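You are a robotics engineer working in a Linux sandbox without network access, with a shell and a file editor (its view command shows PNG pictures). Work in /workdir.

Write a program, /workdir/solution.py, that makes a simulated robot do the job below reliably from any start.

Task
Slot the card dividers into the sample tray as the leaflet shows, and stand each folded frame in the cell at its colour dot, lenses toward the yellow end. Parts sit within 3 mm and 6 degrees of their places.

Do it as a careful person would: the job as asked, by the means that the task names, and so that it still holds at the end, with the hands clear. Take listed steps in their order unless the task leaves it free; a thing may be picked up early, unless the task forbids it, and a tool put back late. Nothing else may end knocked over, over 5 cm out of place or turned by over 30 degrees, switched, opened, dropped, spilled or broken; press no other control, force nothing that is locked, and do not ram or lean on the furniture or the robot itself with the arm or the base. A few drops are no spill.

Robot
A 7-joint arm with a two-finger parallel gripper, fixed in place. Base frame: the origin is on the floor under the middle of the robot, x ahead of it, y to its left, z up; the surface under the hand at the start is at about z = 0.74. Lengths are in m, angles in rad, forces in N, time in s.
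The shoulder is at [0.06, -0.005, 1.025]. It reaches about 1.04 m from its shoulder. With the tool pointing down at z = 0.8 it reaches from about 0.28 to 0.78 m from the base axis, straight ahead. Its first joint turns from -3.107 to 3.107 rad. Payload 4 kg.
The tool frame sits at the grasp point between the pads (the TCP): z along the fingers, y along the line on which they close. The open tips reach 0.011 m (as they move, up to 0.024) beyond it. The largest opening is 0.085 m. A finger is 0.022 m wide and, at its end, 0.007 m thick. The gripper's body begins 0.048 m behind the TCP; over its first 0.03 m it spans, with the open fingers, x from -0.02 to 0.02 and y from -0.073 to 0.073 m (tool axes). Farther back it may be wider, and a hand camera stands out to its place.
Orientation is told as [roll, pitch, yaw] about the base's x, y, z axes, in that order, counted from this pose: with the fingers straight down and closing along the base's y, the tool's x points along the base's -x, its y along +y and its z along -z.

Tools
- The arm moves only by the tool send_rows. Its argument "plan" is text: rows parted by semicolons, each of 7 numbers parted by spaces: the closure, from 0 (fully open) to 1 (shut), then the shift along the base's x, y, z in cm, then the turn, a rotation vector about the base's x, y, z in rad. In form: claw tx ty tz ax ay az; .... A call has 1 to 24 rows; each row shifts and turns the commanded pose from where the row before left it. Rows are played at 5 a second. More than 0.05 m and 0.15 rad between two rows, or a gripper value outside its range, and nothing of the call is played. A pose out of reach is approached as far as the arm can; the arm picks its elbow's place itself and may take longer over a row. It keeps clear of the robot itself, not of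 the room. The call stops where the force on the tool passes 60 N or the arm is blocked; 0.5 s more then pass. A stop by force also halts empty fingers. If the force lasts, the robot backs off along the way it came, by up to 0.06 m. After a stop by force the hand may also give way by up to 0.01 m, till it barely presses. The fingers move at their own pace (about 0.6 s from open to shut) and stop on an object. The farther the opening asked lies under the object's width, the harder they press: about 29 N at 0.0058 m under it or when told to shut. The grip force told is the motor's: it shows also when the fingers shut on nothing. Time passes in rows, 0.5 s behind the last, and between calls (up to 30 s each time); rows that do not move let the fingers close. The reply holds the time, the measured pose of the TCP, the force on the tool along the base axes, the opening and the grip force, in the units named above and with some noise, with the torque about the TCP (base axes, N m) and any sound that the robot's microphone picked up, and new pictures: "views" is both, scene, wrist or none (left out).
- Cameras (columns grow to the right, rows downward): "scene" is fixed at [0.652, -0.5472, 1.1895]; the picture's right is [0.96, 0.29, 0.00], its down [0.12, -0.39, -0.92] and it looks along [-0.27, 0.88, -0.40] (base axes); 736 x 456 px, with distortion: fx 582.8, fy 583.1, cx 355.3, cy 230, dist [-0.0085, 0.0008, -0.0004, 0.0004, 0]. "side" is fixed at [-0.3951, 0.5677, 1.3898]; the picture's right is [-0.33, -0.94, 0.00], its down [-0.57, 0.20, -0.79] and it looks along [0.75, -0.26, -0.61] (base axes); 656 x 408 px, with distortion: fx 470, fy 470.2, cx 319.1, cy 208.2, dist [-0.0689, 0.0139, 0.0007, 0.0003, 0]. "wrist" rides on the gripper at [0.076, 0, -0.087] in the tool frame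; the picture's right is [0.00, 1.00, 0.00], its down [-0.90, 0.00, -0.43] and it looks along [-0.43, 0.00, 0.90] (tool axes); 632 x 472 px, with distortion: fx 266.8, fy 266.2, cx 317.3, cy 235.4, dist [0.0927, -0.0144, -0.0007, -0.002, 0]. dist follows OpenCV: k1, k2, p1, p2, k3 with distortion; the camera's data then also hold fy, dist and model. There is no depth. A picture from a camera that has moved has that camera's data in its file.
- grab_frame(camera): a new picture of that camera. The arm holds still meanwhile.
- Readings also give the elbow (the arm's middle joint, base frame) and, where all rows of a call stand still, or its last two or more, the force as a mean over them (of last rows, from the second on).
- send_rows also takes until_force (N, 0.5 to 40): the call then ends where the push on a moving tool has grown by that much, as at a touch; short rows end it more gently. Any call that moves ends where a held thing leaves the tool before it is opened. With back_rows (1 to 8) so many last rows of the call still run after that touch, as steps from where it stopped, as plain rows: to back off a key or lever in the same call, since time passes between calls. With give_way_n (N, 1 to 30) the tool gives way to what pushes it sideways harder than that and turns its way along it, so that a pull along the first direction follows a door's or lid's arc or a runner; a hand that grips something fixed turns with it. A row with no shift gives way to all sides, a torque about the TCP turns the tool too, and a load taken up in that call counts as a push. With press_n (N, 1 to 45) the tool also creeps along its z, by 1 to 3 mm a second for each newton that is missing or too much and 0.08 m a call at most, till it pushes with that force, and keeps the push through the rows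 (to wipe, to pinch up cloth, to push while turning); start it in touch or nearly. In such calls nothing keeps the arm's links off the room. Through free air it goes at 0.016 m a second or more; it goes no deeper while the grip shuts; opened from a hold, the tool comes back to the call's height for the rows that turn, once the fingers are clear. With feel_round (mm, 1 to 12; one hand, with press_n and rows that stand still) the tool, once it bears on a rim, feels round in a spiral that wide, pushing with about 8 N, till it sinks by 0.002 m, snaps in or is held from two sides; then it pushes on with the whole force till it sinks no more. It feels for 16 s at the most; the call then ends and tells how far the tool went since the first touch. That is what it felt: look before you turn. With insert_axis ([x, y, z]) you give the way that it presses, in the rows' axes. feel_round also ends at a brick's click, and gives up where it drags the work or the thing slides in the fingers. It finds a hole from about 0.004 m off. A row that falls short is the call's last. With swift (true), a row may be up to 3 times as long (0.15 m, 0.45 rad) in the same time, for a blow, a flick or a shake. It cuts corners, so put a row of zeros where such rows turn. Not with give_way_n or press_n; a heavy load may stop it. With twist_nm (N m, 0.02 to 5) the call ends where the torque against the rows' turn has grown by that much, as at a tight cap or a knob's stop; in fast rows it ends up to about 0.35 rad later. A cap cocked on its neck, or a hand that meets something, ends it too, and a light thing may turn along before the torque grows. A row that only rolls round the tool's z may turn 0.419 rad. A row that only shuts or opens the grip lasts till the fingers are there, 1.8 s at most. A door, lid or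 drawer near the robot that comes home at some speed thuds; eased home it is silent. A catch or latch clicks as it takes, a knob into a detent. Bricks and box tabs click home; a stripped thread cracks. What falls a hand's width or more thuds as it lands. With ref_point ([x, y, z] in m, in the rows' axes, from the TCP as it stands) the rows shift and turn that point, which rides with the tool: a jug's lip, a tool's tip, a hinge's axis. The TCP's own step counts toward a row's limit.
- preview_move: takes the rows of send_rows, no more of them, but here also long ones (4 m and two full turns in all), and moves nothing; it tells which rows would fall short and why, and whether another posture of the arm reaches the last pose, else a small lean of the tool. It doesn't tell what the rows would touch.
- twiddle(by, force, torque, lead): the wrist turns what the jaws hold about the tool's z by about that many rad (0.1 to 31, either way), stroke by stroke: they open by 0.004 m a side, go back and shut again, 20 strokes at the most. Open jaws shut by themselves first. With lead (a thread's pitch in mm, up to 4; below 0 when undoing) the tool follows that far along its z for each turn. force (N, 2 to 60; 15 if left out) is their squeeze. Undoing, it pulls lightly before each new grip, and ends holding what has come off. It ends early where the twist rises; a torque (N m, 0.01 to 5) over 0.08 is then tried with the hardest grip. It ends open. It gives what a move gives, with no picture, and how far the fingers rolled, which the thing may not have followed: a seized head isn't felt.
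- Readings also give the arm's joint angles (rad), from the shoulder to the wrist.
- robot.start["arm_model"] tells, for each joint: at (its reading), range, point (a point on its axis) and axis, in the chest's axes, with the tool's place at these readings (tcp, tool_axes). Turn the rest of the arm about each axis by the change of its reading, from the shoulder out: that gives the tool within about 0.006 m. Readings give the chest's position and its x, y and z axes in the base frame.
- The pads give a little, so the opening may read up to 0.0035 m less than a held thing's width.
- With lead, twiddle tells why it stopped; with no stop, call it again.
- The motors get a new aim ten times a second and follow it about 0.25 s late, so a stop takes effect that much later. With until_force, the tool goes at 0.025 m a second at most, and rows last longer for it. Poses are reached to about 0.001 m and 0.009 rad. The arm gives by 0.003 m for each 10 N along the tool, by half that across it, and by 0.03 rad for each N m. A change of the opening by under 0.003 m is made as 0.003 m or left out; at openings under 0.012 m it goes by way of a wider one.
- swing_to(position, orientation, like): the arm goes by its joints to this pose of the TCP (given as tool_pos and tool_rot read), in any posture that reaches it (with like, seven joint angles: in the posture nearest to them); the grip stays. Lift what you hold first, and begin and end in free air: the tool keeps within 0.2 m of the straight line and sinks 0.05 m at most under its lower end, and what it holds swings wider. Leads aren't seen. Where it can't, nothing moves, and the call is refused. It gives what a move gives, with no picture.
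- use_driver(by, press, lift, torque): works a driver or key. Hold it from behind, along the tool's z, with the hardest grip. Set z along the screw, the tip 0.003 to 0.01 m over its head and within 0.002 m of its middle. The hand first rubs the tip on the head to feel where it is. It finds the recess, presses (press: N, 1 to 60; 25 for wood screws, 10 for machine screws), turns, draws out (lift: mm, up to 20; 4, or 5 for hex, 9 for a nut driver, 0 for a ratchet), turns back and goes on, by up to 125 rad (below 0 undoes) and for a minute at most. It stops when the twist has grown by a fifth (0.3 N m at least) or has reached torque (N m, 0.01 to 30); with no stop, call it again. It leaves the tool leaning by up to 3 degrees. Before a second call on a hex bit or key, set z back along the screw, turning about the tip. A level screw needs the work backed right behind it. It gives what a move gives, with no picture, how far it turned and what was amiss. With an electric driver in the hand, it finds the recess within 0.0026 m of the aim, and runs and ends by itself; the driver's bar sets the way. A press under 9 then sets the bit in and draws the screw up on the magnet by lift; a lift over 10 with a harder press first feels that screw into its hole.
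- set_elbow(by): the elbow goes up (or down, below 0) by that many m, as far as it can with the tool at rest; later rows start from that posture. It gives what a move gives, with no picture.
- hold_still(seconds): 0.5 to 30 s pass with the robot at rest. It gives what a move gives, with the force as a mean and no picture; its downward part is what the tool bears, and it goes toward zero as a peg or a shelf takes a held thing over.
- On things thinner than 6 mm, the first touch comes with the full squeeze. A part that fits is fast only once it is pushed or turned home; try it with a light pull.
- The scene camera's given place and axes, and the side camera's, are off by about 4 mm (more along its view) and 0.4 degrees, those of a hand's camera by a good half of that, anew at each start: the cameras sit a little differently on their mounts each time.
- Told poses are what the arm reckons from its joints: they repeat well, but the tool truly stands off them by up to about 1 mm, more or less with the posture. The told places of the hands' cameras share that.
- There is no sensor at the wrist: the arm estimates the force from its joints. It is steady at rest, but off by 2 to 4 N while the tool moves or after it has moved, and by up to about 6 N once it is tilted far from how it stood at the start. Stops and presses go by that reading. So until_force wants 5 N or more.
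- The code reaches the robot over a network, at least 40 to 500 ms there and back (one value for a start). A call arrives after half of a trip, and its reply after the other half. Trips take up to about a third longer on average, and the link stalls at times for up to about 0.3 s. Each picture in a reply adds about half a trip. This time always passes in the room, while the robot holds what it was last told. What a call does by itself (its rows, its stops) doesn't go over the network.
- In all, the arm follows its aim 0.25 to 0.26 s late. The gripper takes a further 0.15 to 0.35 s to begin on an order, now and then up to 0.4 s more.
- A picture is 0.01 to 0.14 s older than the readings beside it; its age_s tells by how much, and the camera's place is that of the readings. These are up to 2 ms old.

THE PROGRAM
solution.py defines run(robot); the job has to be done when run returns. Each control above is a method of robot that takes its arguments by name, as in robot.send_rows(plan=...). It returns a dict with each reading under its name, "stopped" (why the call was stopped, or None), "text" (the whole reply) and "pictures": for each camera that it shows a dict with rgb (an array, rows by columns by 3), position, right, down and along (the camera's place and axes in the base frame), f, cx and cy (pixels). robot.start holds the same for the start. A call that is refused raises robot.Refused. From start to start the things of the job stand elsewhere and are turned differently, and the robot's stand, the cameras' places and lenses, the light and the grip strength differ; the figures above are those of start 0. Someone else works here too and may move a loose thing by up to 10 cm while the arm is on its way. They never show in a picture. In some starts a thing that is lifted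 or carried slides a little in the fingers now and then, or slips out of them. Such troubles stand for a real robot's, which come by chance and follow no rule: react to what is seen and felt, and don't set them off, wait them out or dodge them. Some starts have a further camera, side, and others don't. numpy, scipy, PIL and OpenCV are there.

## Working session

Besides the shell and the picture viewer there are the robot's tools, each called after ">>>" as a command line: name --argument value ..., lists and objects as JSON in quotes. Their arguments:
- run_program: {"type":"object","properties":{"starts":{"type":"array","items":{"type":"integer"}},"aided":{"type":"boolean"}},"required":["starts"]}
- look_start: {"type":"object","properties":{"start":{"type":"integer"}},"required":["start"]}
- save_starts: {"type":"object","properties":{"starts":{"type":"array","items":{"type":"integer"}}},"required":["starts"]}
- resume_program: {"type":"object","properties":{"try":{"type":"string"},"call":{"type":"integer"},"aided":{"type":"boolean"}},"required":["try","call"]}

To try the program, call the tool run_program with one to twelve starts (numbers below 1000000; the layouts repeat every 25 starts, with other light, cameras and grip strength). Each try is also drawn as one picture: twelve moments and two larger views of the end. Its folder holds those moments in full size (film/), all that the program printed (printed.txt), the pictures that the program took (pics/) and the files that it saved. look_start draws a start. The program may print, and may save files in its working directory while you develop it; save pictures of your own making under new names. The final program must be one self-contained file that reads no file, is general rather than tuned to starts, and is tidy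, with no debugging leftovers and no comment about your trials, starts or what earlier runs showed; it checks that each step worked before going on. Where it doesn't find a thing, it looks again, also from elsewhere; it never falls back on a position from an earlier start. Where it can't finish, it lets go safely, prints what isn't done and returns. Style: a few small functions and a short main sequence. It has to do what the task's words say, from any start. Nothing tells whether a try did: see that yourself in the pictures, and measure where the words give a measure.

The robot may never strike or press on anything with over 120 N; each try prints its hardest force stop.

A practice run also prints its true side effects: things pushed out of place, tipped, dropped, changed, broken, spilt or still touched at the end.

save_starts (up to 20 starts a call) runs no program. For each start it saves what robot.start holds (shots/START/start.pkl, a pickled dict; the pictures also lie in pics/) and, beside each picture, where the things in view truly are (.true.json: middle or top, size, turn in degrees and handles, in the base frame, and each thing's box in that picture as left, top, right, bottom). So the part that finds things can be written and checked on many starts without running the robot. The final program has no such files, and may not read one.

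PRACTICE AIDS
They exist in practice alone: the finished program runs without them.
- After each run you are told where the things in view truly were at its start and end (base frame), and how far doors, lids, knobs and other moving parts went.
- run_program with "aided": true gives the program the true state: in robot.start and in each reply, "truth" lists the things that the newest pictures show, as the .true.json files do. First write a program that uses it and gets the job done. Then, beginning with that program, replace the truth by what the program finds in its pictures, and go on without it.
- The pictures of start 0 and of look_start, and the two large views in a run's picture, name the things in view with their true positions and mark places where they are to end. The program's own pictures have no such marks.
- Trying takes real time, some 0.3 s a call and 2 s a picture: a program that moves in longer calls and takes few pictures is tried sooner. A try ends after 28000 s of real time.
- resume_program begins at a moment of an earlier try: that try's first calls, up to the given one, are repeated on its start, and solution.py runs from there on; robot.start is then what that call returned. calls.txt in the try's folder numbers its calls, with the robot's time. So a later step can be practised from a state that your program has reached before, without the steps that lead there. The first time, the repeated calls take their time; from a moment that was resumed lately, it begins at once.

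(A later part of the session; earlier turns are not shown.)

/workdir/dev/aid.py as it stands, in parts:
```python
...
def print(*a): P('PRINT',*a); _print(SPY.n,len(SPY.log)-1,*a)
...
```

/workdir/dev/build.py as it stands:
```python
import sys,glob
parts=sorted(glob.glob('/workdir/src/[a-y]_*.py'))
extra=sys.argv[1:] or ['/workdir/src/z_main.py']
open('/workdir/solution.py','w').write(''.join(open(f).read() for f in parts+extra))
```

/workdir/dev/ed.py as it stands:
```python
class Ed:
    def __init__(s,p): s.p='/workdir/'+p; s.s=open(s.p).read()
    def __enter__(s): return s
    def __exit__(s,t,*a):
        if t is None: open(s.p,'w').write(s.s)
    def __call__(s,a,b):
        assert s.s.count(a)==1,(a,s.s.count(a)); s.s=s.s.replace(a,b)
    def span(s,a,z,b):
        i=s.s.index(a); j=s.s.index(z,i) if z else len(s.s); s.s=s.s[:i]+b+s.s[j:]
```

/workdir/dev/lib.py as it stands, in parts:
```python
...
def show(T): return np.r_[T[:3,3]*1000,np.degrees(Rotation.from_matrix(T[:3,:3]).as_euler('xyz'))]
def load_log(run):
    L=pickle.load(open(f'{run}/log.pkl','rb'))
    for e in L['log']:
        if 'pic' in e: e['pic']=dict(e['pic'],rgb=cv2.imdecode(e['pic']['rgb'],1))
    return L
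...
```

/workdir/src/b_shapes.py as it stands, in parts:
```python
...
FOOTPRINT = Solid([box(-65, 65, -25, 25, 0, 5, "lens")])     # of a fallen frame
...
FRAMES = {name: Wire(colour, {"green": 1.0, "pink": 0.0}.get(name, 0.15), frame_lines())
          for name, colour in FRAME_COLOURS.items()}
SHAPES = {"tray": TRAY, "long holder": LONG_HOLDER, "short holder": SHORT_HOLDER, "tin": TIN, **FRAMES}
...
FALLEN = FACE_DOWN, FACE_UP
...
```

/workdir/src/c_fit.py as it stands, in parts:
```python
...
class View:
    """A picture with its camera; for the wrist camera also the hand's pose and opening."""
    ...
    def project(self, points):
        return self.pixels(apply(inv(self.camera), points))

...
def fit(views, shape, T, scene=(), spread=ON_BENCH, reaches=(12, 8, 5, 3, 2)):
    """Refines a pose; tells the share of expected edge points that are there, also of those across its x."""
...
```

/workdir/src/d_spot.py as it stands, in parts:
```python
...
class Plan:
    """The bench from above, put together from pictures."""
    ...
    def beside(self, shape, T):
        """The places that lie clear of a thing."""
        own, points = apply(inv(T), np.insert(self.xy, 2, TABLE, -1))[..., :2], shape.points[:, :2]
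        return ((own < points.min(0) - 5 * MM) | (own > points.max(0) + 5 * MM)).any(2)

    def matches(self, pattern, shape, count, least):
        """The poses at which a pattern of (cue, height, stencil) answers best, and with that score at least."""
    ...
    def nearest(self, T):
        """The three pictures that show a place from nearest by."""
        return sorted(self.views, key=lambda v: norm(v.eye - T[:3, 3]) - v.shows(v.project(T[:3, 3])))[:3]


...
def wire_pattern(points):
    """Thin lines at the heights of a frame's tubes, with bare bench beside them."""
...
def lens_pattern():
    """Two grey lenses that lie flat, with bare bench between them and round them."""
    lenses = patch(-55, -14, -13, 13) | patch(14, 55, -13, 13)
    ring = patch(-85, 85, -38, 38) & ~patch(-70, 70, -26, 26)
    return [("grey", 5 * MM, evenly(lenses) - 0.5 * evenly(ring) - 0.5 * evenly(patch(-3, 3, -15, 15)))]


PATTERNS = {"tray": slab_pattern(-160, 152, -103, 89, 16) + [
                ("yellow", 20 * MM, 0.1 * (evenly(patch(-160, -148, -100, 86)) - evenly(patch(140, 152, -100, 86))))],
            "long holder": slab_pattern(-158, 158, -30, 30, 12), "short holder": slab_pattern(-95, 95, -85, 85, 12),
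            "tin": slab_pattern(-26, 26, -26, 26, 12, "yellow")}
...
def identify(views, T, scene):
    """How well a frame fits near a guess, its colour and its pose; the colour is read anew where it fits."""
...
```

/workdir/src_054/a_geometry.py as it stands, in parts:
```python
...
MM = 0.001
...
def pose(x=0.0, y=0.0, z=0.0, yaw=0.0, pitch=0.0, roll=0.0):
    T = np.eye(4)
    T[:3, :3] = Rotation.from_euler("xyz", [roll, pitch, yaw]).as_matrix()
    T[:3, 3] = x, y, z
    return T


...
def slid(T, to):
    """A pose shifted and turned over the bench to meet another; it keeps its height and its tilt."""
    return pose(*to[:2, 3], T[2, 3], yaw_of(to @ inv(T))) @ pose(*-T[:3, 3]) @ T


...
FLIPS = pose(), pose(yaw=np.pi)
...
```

```bash
cd /workdir/dev && cat > t_miss.py <<'E'
from lib import *
L=load_log('../runs/070_start326'); E=[e for e in L['log'][:8] if e['tag'].endswith('survey')]
views=[View(e['pic'],L['mount'],e['width']) for e in E]
plan=Plan(views); poses={}
for name, pattern in PATTERNS.items():
    for T in plan.matches(pattern, SHAPES[name], 1, 0.78):
        poses[name] = slid(T, fit(plan.nearest(T), SHAPES[name], T, reaches=(5, 3, 2)).pose); plan.free &= plan.beside(SHAPES[name], T)
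scene=[(SHAPES[name], T) for name, T in poses.items()]
G=[('w',T) for T in plan.matches(wire_pattern(FRAMES["black"].points), FRAMES["black"], 10, 0.25)]
for T in plan.matches(lens_pattern(), FOOTPRINT, 8, 0.1): G+=[('l',T@flip@rest) for flip in FLIPS for rest in FALLEN]
for k,T in G:
    s,c,Q=identify(plan.nearest(T),T,scene); print(k,show(T).round(),'%.2f'%s,c,show(Q).round())
T=pose(.497,.079,.7466,np.radians(80))@pose(roll=np.pi/2)
v=plan.nearest(T)[0]; print(identify(plan.nearest(T),T,scene)[:2]); uv=v.project(T[None,:3,3])[0].astype(int)
cv2.imwrite('../v/m.jpg',np.hstack([cv2.resize(v.rgb.astype(np.uint8)[max(0,uv[1]-100):uv[1]+100,max(0,uv[0]-100):uv[0]+100,::-1],(600,600))]))
E
python3 t_miss.py; sed -n 1,118p ../src/d_spot.py
```

```text
w [ 434. -602.  740.    0.    0.   68.] 0.10 black [ 435. -598.  740.    0.    0.   71.]
w [ 181. -619.  740.    0.    0. -140.] 0.00 black [ 181. -619.  740.    0.    0. -140.]
w [ 934. -112.  740.    0.    0. -132.] 0.11 black [ 936. -111.  740.    0.    0. -135.]
w [ 779. -302.  740.    0.    0.  -44.] 0.16 black [ 784. -313.  740.    0.    0.  -47.]
w [ 794. -262.  740.    0.    0. -168.] 0.02 black [ 796. -261.  740.    0.    0. -167.]
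w [ 461. -527.  740.    0.    0. -116.] 0.06 black [ 459. -526.  740.    0.    0. -114.]
w [ 896. -179.  740.    0.    0.   56.] 0.08 black [ 896. -177.  740.    0.    0.   57.]
w [ 396. -619.  740.    0.    0. -140.] 0.04 black [ 403. -612.  740.    0.    0. -139.]
l [-81. 413. 747.  90.   0. 128.] 0.00 pink [-81. 413. 747.  90.   0. 128.]
l [-47. 439. 756. -90.   8. 128.] 0.00 pink [-47. 439. 756. -90.   8. 128.]
l [-47. 439. 747.  90.   0. -52.] 0.00 pink [-47. 439. 747.  90.   0. -52.]
l [-81. 413. 756. -90.   8. -52.] 0.00 pink [-81. 413. 756. -90.   8. -52.]
l [-90. 266. 747.  90.   0.  88.] 0.09 black [-82. 268. 747.  90.   0.  82.]
l [-47. 265. 756. -90.   8.  88.] 0.13 black [-46. 264. 756. -90.   8.  88.]
l [-47. 265. 747.  90.   0. -92.] 0.09 black [-43. 262. 747.  90.   0. -94.]
l [-90. 266. 756. -90.   8. -92.] 0.07 black [-89. 261. 756. -90.   8. -88.]
l [-107.  401.  747.   90.    0.  104.] 0.00 pink [-107.  401.  747.   90.    0.  104.]
l [-66. 411. 756. -90.   8. 104.] 0.00 pink [-66. 411. 756. -90.   8. 104.]
l [-66. 411. 747.  90.   0. -76.] 0.00 pink [-66. 411. 747.  90.   0. -76.]
l [-107.  401.  756.  -90.    8.  -76.] 0.00 pink [-107.  401.  756.  -90.    8.  -76.]
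l [ 532.   74.  747.   90.   -0. -100.] 0.25 pink [531.  75. 747.  90.  -0. -99.]
l [ 490.   82.  756.  -90.    8. -100.] 0.17 red [ 491.   83.  756.  -90.    8. -102.]
l [490.  82. 747.  90.   0.  80.] 0.18 pink [488.  82. 747.  90.   0.  80.]
l [532.  74. 756. -90.   8.  80.] 0.23 red [532.  76. 756. -90.   8.  82.]
l [ -60. -295.  747.   90.    0.   40.] 0.03 brown [ -63. -295.  747.   90.    0.   41.]
l [ -33. -328.  756.  -90.    8.   40.] 0.04 brown [ -28. -325.  756.  -90.    8.   49.]
l [ -33. -328.  747.   90.    0. -140.] 0.04 brown [ -37. -329.  747.   90.    0. -139.]
l [ -60. -295.  756.  -90.    8. -140.] 0.05 brown [ -62. -294.  756.  -90.    8. -131.]
l [820. 425. 747.  90.   0. -64.] 0.07 pink [818. 427. 747.  90.   0. -64.]
l [782. 406. 756. -90.   8. -64.] 0.08 pink [784. 402. 756. -90.   8. -61.]
l [782. 406. 747.  90.   0. 116.] 0.04 pink [781. 408. 747.  90.   0. 117.]
l [820. 425. 756. -90.   8. 116.] 0.11 pink [823. 418. 756. -90.   8. 111.]
l [ 10. 380. 747.  90.   0. 148.] 0.07 black [  9. 377. 747.  90.   0. 152.]
l [ 33. 416. 756. -90.   8. 148.] 0.09 black [ 33. 416. 756. -90.   8. 152.]
l [ 33. 416. 747.  90.   0. -32.] 0.08 black [ 31. 413. 747.  90.   0. -28.]
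l [ 10. 380. 756. -90.   8. -32.] 0.12 black [ 12. 379. 756. -90.   8. -28.]
l [ 661. -609.  747.   90.   -0.  124.] 0.00 pink [ 661. -609.  747.   90.   -0.  124.]
l [ 696. -585.  756.  -90.    8.  124.] 0.00 pink [ 696. -585.  756.  -90.    8.  124.]
l [ 696. -585.  747.   90.    0.  -56.] 0.00 pink [ 696. -585.  747.   90.    0.  -56.]
l [ 661. -609.  756.  -90.    8.  -56.] 0.00 pink [ 661. -609.  756.  -90.    8.  -56.]
(np.float64(0.863519313304721), 'red')


# ---------------------------------------------------------------- spotting things from afar

CELL = 2.5 * MM
STENCIL = CELL * np.stack(np.meshgrid(*[np.arange(-80, 81)] * 2), -1)   # the grid round a thing


def cues(view):
    """For each kind of surface, how much each pixel looks like it."""
    def disc(radius):
        return cv2.getStructuringElement(cv2.MORPH_ELLIPSE, (2 * int(radius * scale) + 3,) * 2)

    scale = view.focal / (view.eye[2] - TABLE)
    around = cv2.medianBlur(np.uint8(view.rgb), len(disc(25 * MM)))
    _, red, blue = hue_space(view.rgb).transpose(2, 0, 1)
    other = np.uint8(red > -0.16)
    bulky = cv2.dilate(cv2.morphologyEx(other, cv2.MORPH_OPEN, disc(16 * MM)), disc(5 * MM))
    stark = np.clip(norm(view.rgb - around, axis=2) / norm(around + 1.0, axis=2) * 4.5 - 0.2, 0, 1)
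    return {"green": 1 - other, "other": other, "yellow": other * np.clip(-5 * blue - 0.3, 0, 1),
            "grey": other * (red < 0.2) * (blue > -0.3), "thin": stark * (1 - bulky)}


class Plan:
    """The bench from above, put together from pictures."""

    def __init__(self, views):
        self.views, self.cues = views, [cues(view) for view in views]
        eyes = np.array([view.eye for view in views])
        margin = 0.85 * (eyes[:, 2].max() - TABLE)
        low, high = eyes.min(0) - margin, eyes.max(0) + margin
        self.xy = np.stack(np.meshgrid(np.arange(low[0], high[0], CELL), np.arange(low[1], high[1], CELL)), -1)
        self.in_reach = abs(norm(self.xy - SHOULDER[:2], axis=2) - 0.58) < 0.32
        self.free = np.ones_like(self.in_reach)

    def layer(self, cue, z):
        """A cue as it lies at a height over the bench; pictures from straight above count most."""
        total, weights = 0, 0.003
        points = np.insert(self.xy, 2, TABLE + z, -1)
        for view, maps in zip(self.views, self.cues):
            uv = view.project(points)
            weight = view.shows(uv) * ((view.eye[2] - TABLE - z) / norm(points - view.eye, axis=2)) ** 6
            total, weights = total + weight * sample(np.float32(maps[cue]), uv), weights + weight
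        return np.float32(self.free * total / weights)

    def beside(self, shape, T):
        """The places that lie clear of a thing."""
        own, points = apply(inv(T), np.insert(self.xy, 2, TABLE, -1))[..., :2], shape.points[:, :2]
        return ((own < points.min(0) - 5 * MM) | (own > points.max(0) + 5 * MM)).any(2)

    def matches(self, pattern, shape, count, least):
        """The poses at which a pattern of (cue, height, stencil) answers best, and with that score at least."""
        stencils = np.float32(np.dstack([stencil for _, _, stencil in pattern]))
        half = int(norm(STENCIL[stencils.any(2)], axis=1).max() / CELL) + 1
        layers = np.pad(np.dstack([self.layer(cue, z) for cue, z, _ in pattern]), ((half,) * 2, (half,) * 2, (0, 0)))
        top, yaw = np.zeros(self.free.shape, np.float32), np.zeros(self.free.shape)
        for turn in range(0, 360, 4):
            matrix = cv2.getRotationMatrix2D((80, 80), -turn, 1) + [[0, 0, half - 80]] * 2
            score = cv2.matchTemplate(layers, cv2.warpAffine(stencils, matrix, (2 * half + 1,) * 2), cv2.TM_CCORR)
            yaw[score > top] = np.radians(turn)
            top = np.maximum(top, score * self.free * self.in_reach)
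        for _ in range(count):
            at = np.unravel_index(top.argmax(), top.shape)
            if top[at] > least:
                T = pose(*self.xy[at], TABLE, yaw[at])
                yield T
                top *= self.beside(shape, T)

    def nearest(self, T):
        """The three pictures that show a place from nearest by."""
        return sorted(self.views, key=lambda v: norm(v.eye - T[:3, 3]) - v.shows(v.project(T[:3, 3])))[:3]


def patch(x0, x1, y0, y1):
    return ((STENCIL >= np.array([x0, y0]) * MM) & (STENCIL <= np.array([x1, y1]) * MM)).all(-1)


def evenly(region):
    return region / region.sum()


def slab_pattern(x0, x1, y0, y1, z, cue="other"):
    """A rectangle that is not green, with green all round it."""
    ring = patch(x0 - 16, x1 + 16, y0 - 16, y1 + 16) & ~patch(x0 - 2, x1 + 2, y0 - 2, y1 + 2)
    rim = patch(x0, x1, y0, y1) & ~patch(x0 + 16, x1 - 16, y0 + 16, y1 - 16)
    return [(cue, z * MM, (evenly(patch(x0, x1, y0, y1)) + evenly(rim)) / 4), ("green", z * MM, evenly(ring) / 2)]


def wire_pattern(points):
    """Thin lines at the heights of a frame's tubes, with bare bench beside them."""
    pattern = []
    for z in np.percentile(points[:, 2], (8, 35, 65, 92)):
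        gap = cKDTree(points[abs(points[:, 2] - z) < 3 * MM, :2]).query(STENCIL)[0]
        on, off = (np.exp(-(gap / width) ** 2) * (gap < 0.02) for width in (2.2 * MM, 10 * MM))
        pattern.append(("thin", z, (evenly(on) - 0.8 * evenly(off)) / 2))
    return pattern


def lens_pattern():
    """Two grey lenses that lie flat, with bare bench between them and round them."""
    lenses = patch(-55, -14, -13, 13) | patch(14, 55, -13, 13)
    ring = patch(-85, 85, -38, 38) & ~patch(-70, 70, -26, 26)
    return [("grey", 5 * MM, evenly(lenses) - 0.5 * evenly(ring) - 0.5 * evenly(patch(-3, 3, -15, 15)))]


PATTERNS = {"tray": slab_pattern(-160, 152, -103, 89, 16) + [
                ("yellow", 20 * MM, 0.1 * (evenly(patch(-160, -148, -100, 86)) - evenly(patch(140, 152, -100, 86))))],
            "long holder": slab_pattern(-158, 158, -30, 30, 12), "short holder": slab_pattern(-95, 95, -85, 85, 12),
            "tin": slab_pattern(-26, 26, -26, 26, 12, "yellow")}


def colour_misfit(views, T):
    """How unlike each frame's colour the thing at a frame's pose is."""
    points = np.vstack([FRAMES["black"].points + [0, aside, 0] for aside in np.linspace(-3, 3, 5) * MM])
    pixels = [(view, view.project(apply(T, points))) for view in views]
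    seen = np.vstack([hue_space(sample(view.rgb, uv[None])[0])[view.shows(uv)] for view, uv in pixels])
    plain = hue_space(BENCH) + [0.15, 0.2, 0.1]
    stark = norm(seen - plain, axis=1)
```

```bash
cd /workdir/dev && python3 - <<'E'
from ed import Ed
with Ed('src/d_spot.py') as r:
    r("guesses += [T @ flip @ rest for flip in FLIPS for rest in FALLEN]","guesses += [T @ pose(0, y * MM) @ flip @ rest for y, flip, rest in product((-6, 0, 6), FLIPS, FALLEN)]")
E
timeout 570 python3 t_spot3.py 070 069 058 063 064 055_start326
```

```text
15
055_start326 0 n=6 t 43 
055_start326 79 n=0 t 40 
055_start326 88 n=0 t 38 
055_start326 98 n=0 t 38 
055_start326 107 n=0 t 40 
055_start326 116 n=0 t 41 
055_start326 126 n=0 t 42 
063_start326 4 n=0 t 43 
069_start15 0 n=5 t 51 black DD 3 @638; brown DD 4 @829; blue DD 4 @640; pink DD 4 @705; MISS D [0.563, 0.087, 0.747]
069_start15 26 n=4 t 51 black DD 1 @638; brown DD 1 @829; pink DD 2 @705; MISS D [0.563, 0.087, 0.747]
069_start15 65 n=4 t 46 black DD 2 @638; brown DD 1 @829; pink DD 1 @705; MISS D [0.563, 0.087, 0.747]
070_start326 0 n=1 t 44 red DD 1 @519
070_start326 18 n=1 t 38 red DD 1 @519
070_start326 30 n=0 t 44 MISS D [0.519, 0.076, 0.747]
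070_start326 42 n=1 t 29 red DD 1 @519
```

```bash
cd /workdir && python3 dev/build.py && awk 'length>120{print FILENAME": "FNR": "length}' solution.py; python3 -m pyflakes solution.py 2>&1 | head; python3 - <<'E'
import ast,re,collections
s=open('/workdir/solution.py').read(); t=ast.parse(s)
names=[n.name for n in ast.walk(t) if isinstance(n,(ast.FunctionDef,ast.ClassDef))]+[x.id for n in t.body if isinstance(n,ast.Assign) for g in n.targets for x in ast.walk(g) if isinstance(x,ast.Name)]+[a.asname or a.name for n in t.body if isinstance(n,(ast.Import,ast.ImportFrom)) for a in n.names]
c=collections.Counter(re.findall(r'\w+',s)); print('unused',[n for n in names if c[n]<2]); print(len(s.splitlines()),'lines'); print(re.findall(r'open\(|pickle|truth|print\(',s))
E
cat dev/t_spot2.py; ls runs | grep -c .
```

```text
python3.13: No module named pyflakes
unused ['run']
1587 lines
['print(', 'print(']
from t_spot import *
def one(r):
    cv2.setNumThreads(1)
    views,G=survey_of(r); t0=time.time(); P=spot(views); out=r[14:]
    for n in SHAPES:
        out+=' %s(%.0f %.0f %.0f)'%(n[:3],*err(P[n],G[n],np.pi if 'holder' in n else 2*np.pi))+' LYING'*(not upright(P[n])) if n in P else ' MISSING '+n
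    return out+' t %.0f'%(time.time()-t0)
if __name__=='__main__':
    R=sorted(sum([glob.glob(f'/workdir/runs/{a}*') for a in sys.argv[1:]],[]))
    for o in Pool(2).imap(one,R): print(o,flush=True)
192
```

```bash
cd /workdir/dev && timeout 575 python3 t_spot2.py 055 053 2>&1 | cut -c1-200
```

```text
multiprocessing.pool.RemoteTraceback: 
"""
Traceback (most recent call last):
  File "/workdir/dev/t_spot2.py", line 6, in one
    out+=' %s(%.0f %.0f %.0f)'%(n[:3],*err(P[n],G[n],np.pi if 'holder' in n else 2*np.pi))+' LYING'*(not upright(P[n])) if n in P else ' MISSING '+n
                                                ~^^^
KeyError: 'tin'
"""

The above exception was the direct cause of the following exception:

Traceback (most recent call last):
  File "/workdir/dev/t_spot2.py", line 10, in <module>
    for o in Pool(2).imap(one,R): print(o,flush=True)
             ~~~~~~~~~~~~^^^^^^^
KeyError: 'tin'
```

```bash
cd /workdir/dev && sed -i 's/for n in SHAPES:/for n in [k for k in SHAPES if k!="tin"]:/' t_spot2.py && timeout 575 python3 t_spot2.py 055 053 2>&1 | cut -c1-200
```

```text
053_start244 tra(-2 -1 -0) lon(-1 -1 -0) sho(-1 2 0) bla(-1 -3 -1) red(-1 3 -0) bro(-3 2 1) blu(-4 2 1) pin(-1 3 0) gre(2 2 1) t 46
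053_start260 tra(4 -0 -0) lon(2 6 -0) sho(-0 -4 0) bla(2 2 -1) MISSING red MISSING brown MISSING blue pin(2 -1 -0) gre(-1 -1 0) t 48
053_start262 tra(-2 -5 -1) lon(-2 -5 -0) sho(-5 -1 -0) bla(-6 4 0) red(5 -3 0) bro(5 -4 0) blu(3 -6 -0) pin(-8 1 -0) MISSING green t 47
053_start269 tra(-3 1 -0) lon(-4 3 -0) sho(-1 4 0) bla(-3 -1 -1) red(1 2 0) bro(-2 3 0) blu(-3 4 0) pin(2 2 -0) gre(4 1 0) t 47
053_start273 tra(2 -1 -0) lon(1 1 -1) sho(-1 -2 0) bla(0 -3 -0) red(0 1 0) bro(-2 -0 0) blu(2 -1 -0) pin(-1 -0 -0) gre(1 0 1) t 44
055_start320 tra(-4 -2 1) lon(-4 -1 0) sho(-3 4 0) bla(2 -6 -1) red(2 -5 0) bro(4 -5 -0) blu(-2 -7 -0) pin(-4 5 0) gre(-0 -7 -0) t 51
055_start321 tra(-3 -1 0) lon(-3 1 -0) sho(-3 1 -0) bla(-0 -4 -0) red(-1 -3 0) bro(-3 2 1) blu(-0 -3 1) pin(1 -3 0) gre(-0 -3 0) t 46
055_start322 tra(-2 -2 1) lon(0 -2 1) sho(-2 2 0) bla(1 2 1) red(-0 -2 0) bro(-0 3 1) blu(3 0 0) pin(0 2 1) gre(1 -2 1) t 48
055_start323 tra(2 -1 -0) lon(1 1 -1) sho(-1 -1 0) bla(1 -2 -0) red(1 0 -0) bro(-2 0 -0) blu(1 -1 -1) pin(-1 0 -0) gre(1 -0 1) t 45
055_start324 tra(-2 -2 -0) lon(-3 -2 -0) sho(-2 2 0) bla(2 -3 0) red(1 -3 -0) bro(3 -0 1) blu(-0 2 -0) pin(-1 2 -1) gre(1 -4 0) t 46
055_start325 tra(1 1 -0) lon(0 2 -0) sho(1 -1 0) bla(-1 1 0) red(-0 1 -0) bro(-1 -0 -0) blu(-1 1 -0) pin(1 -1 0) gre(-0 0 -0) t 45
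055_start326 tra(-1 -0 -0) lon(-0 -1 -1) sho(-0 -0 -0) bla(1 -1 0) red(-1 0 -0) bro(-1 -0 1) blu(-1 -1 1) pin(-1 -0 -0) gre(1 -1 -0) t 47
055_start327 tra(-2 0 0) lon(-1 2 0) sho(-1 1 0) bla(-0 -3 -0) red(-0 -1 1) bro(1 1 1) blu(-1 -2 -0) pin(1 1 -0) gre(-1 -2 -0) t 47
055_start328 tra(1 3 0) lon(4 4 -0) sho(3 2 0) bla(3 -2 0) red(2 -3 1) bro(4 1 -0) blu(-3 1 0) pin(4 -2 0) gre(-4 1 0) t 47
055_start329 tra(-1 2 -0) lon(-1 5 -0) sho(1 1 -1) bla(-3 -1 -0) red(-1 1 0) bro(-1 -1 0) blu(-1 0 -0) pin(-2 -0 0) gre(-3 -2 0) t 47
055_start330 tra(-3 -1 0) lon(-1 -2 0) sho(-2 0 1) bla(1 3 0) red(-1 -2 0) bro(-2 -3 1) blu(2 -0 1) pin(1 2 0) gre(-1 -2 -0) t 46
055_start331 tra(-1 -1 0) lon(-0 -2 -0) sho(-2 0 0) bla(2 -2 0) red(-2 1 -0) bro(-2 -2 0) blu(1 -2 0) pin(-2 -0 1) gre(-2 2 1) t 35
```

```bash
cd /workdir && head -5 runs/053_start260/printed.txt runs/053_start262/printed.txt; cp solution.py dev/solution_071.py; rm -rf src_071; cp -r src src_071; tail -5 solution.py
```

```text
==> runs/053_start260/printed.txt <==
124 34 FOUND 0.91 524 [-50   1  24  -1  -4 -90]  [1.07 1.11 1.28] yaw 0.2 tilt 5/4
124 34 TAKE x 0 roll 0 d 12[ 0.04  0.5   0.79 -0.01 -0.08 -0.03]
133 35 TROUBLE recover/lift it slipped out of the fingers
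136 36 HOME short divider 2 True
256 61 STAGE brown frame

==> runs/053_start262/printed.txt <==
55 19 FOUND 0.92 844 [  4  74  26   0   3 180]  [0.71 0.12 0.37] yaw -0.1 tilt 3/3
55 19 TAKE x 0 roll 0 d 12[ 0.83  0.65  0.79  1.53 -0.05  0.  ]
66 20 TROUBLE recover/lift it slipped out of the fingers
75 24 FOUND 0.86 690 [ 4 75 25  0 -3  0]  [-1.07  0.19  0.91] yaw 0.8 tilt 3/3
75 24 TAKE x 0 roll 0 d 12[ 0.83  0.65  0.79  1.53 -0.05  0.01]
    if not undone:
        undone = place(arm, [frame for frame in frames if not attempt(arm, frame.is_home)[0]])
    attempt(arm, lambda: arm.lift(0.1))
    for part, reason in undone.items():
        print(f"Not done: {part.name}: {reason}.")
```

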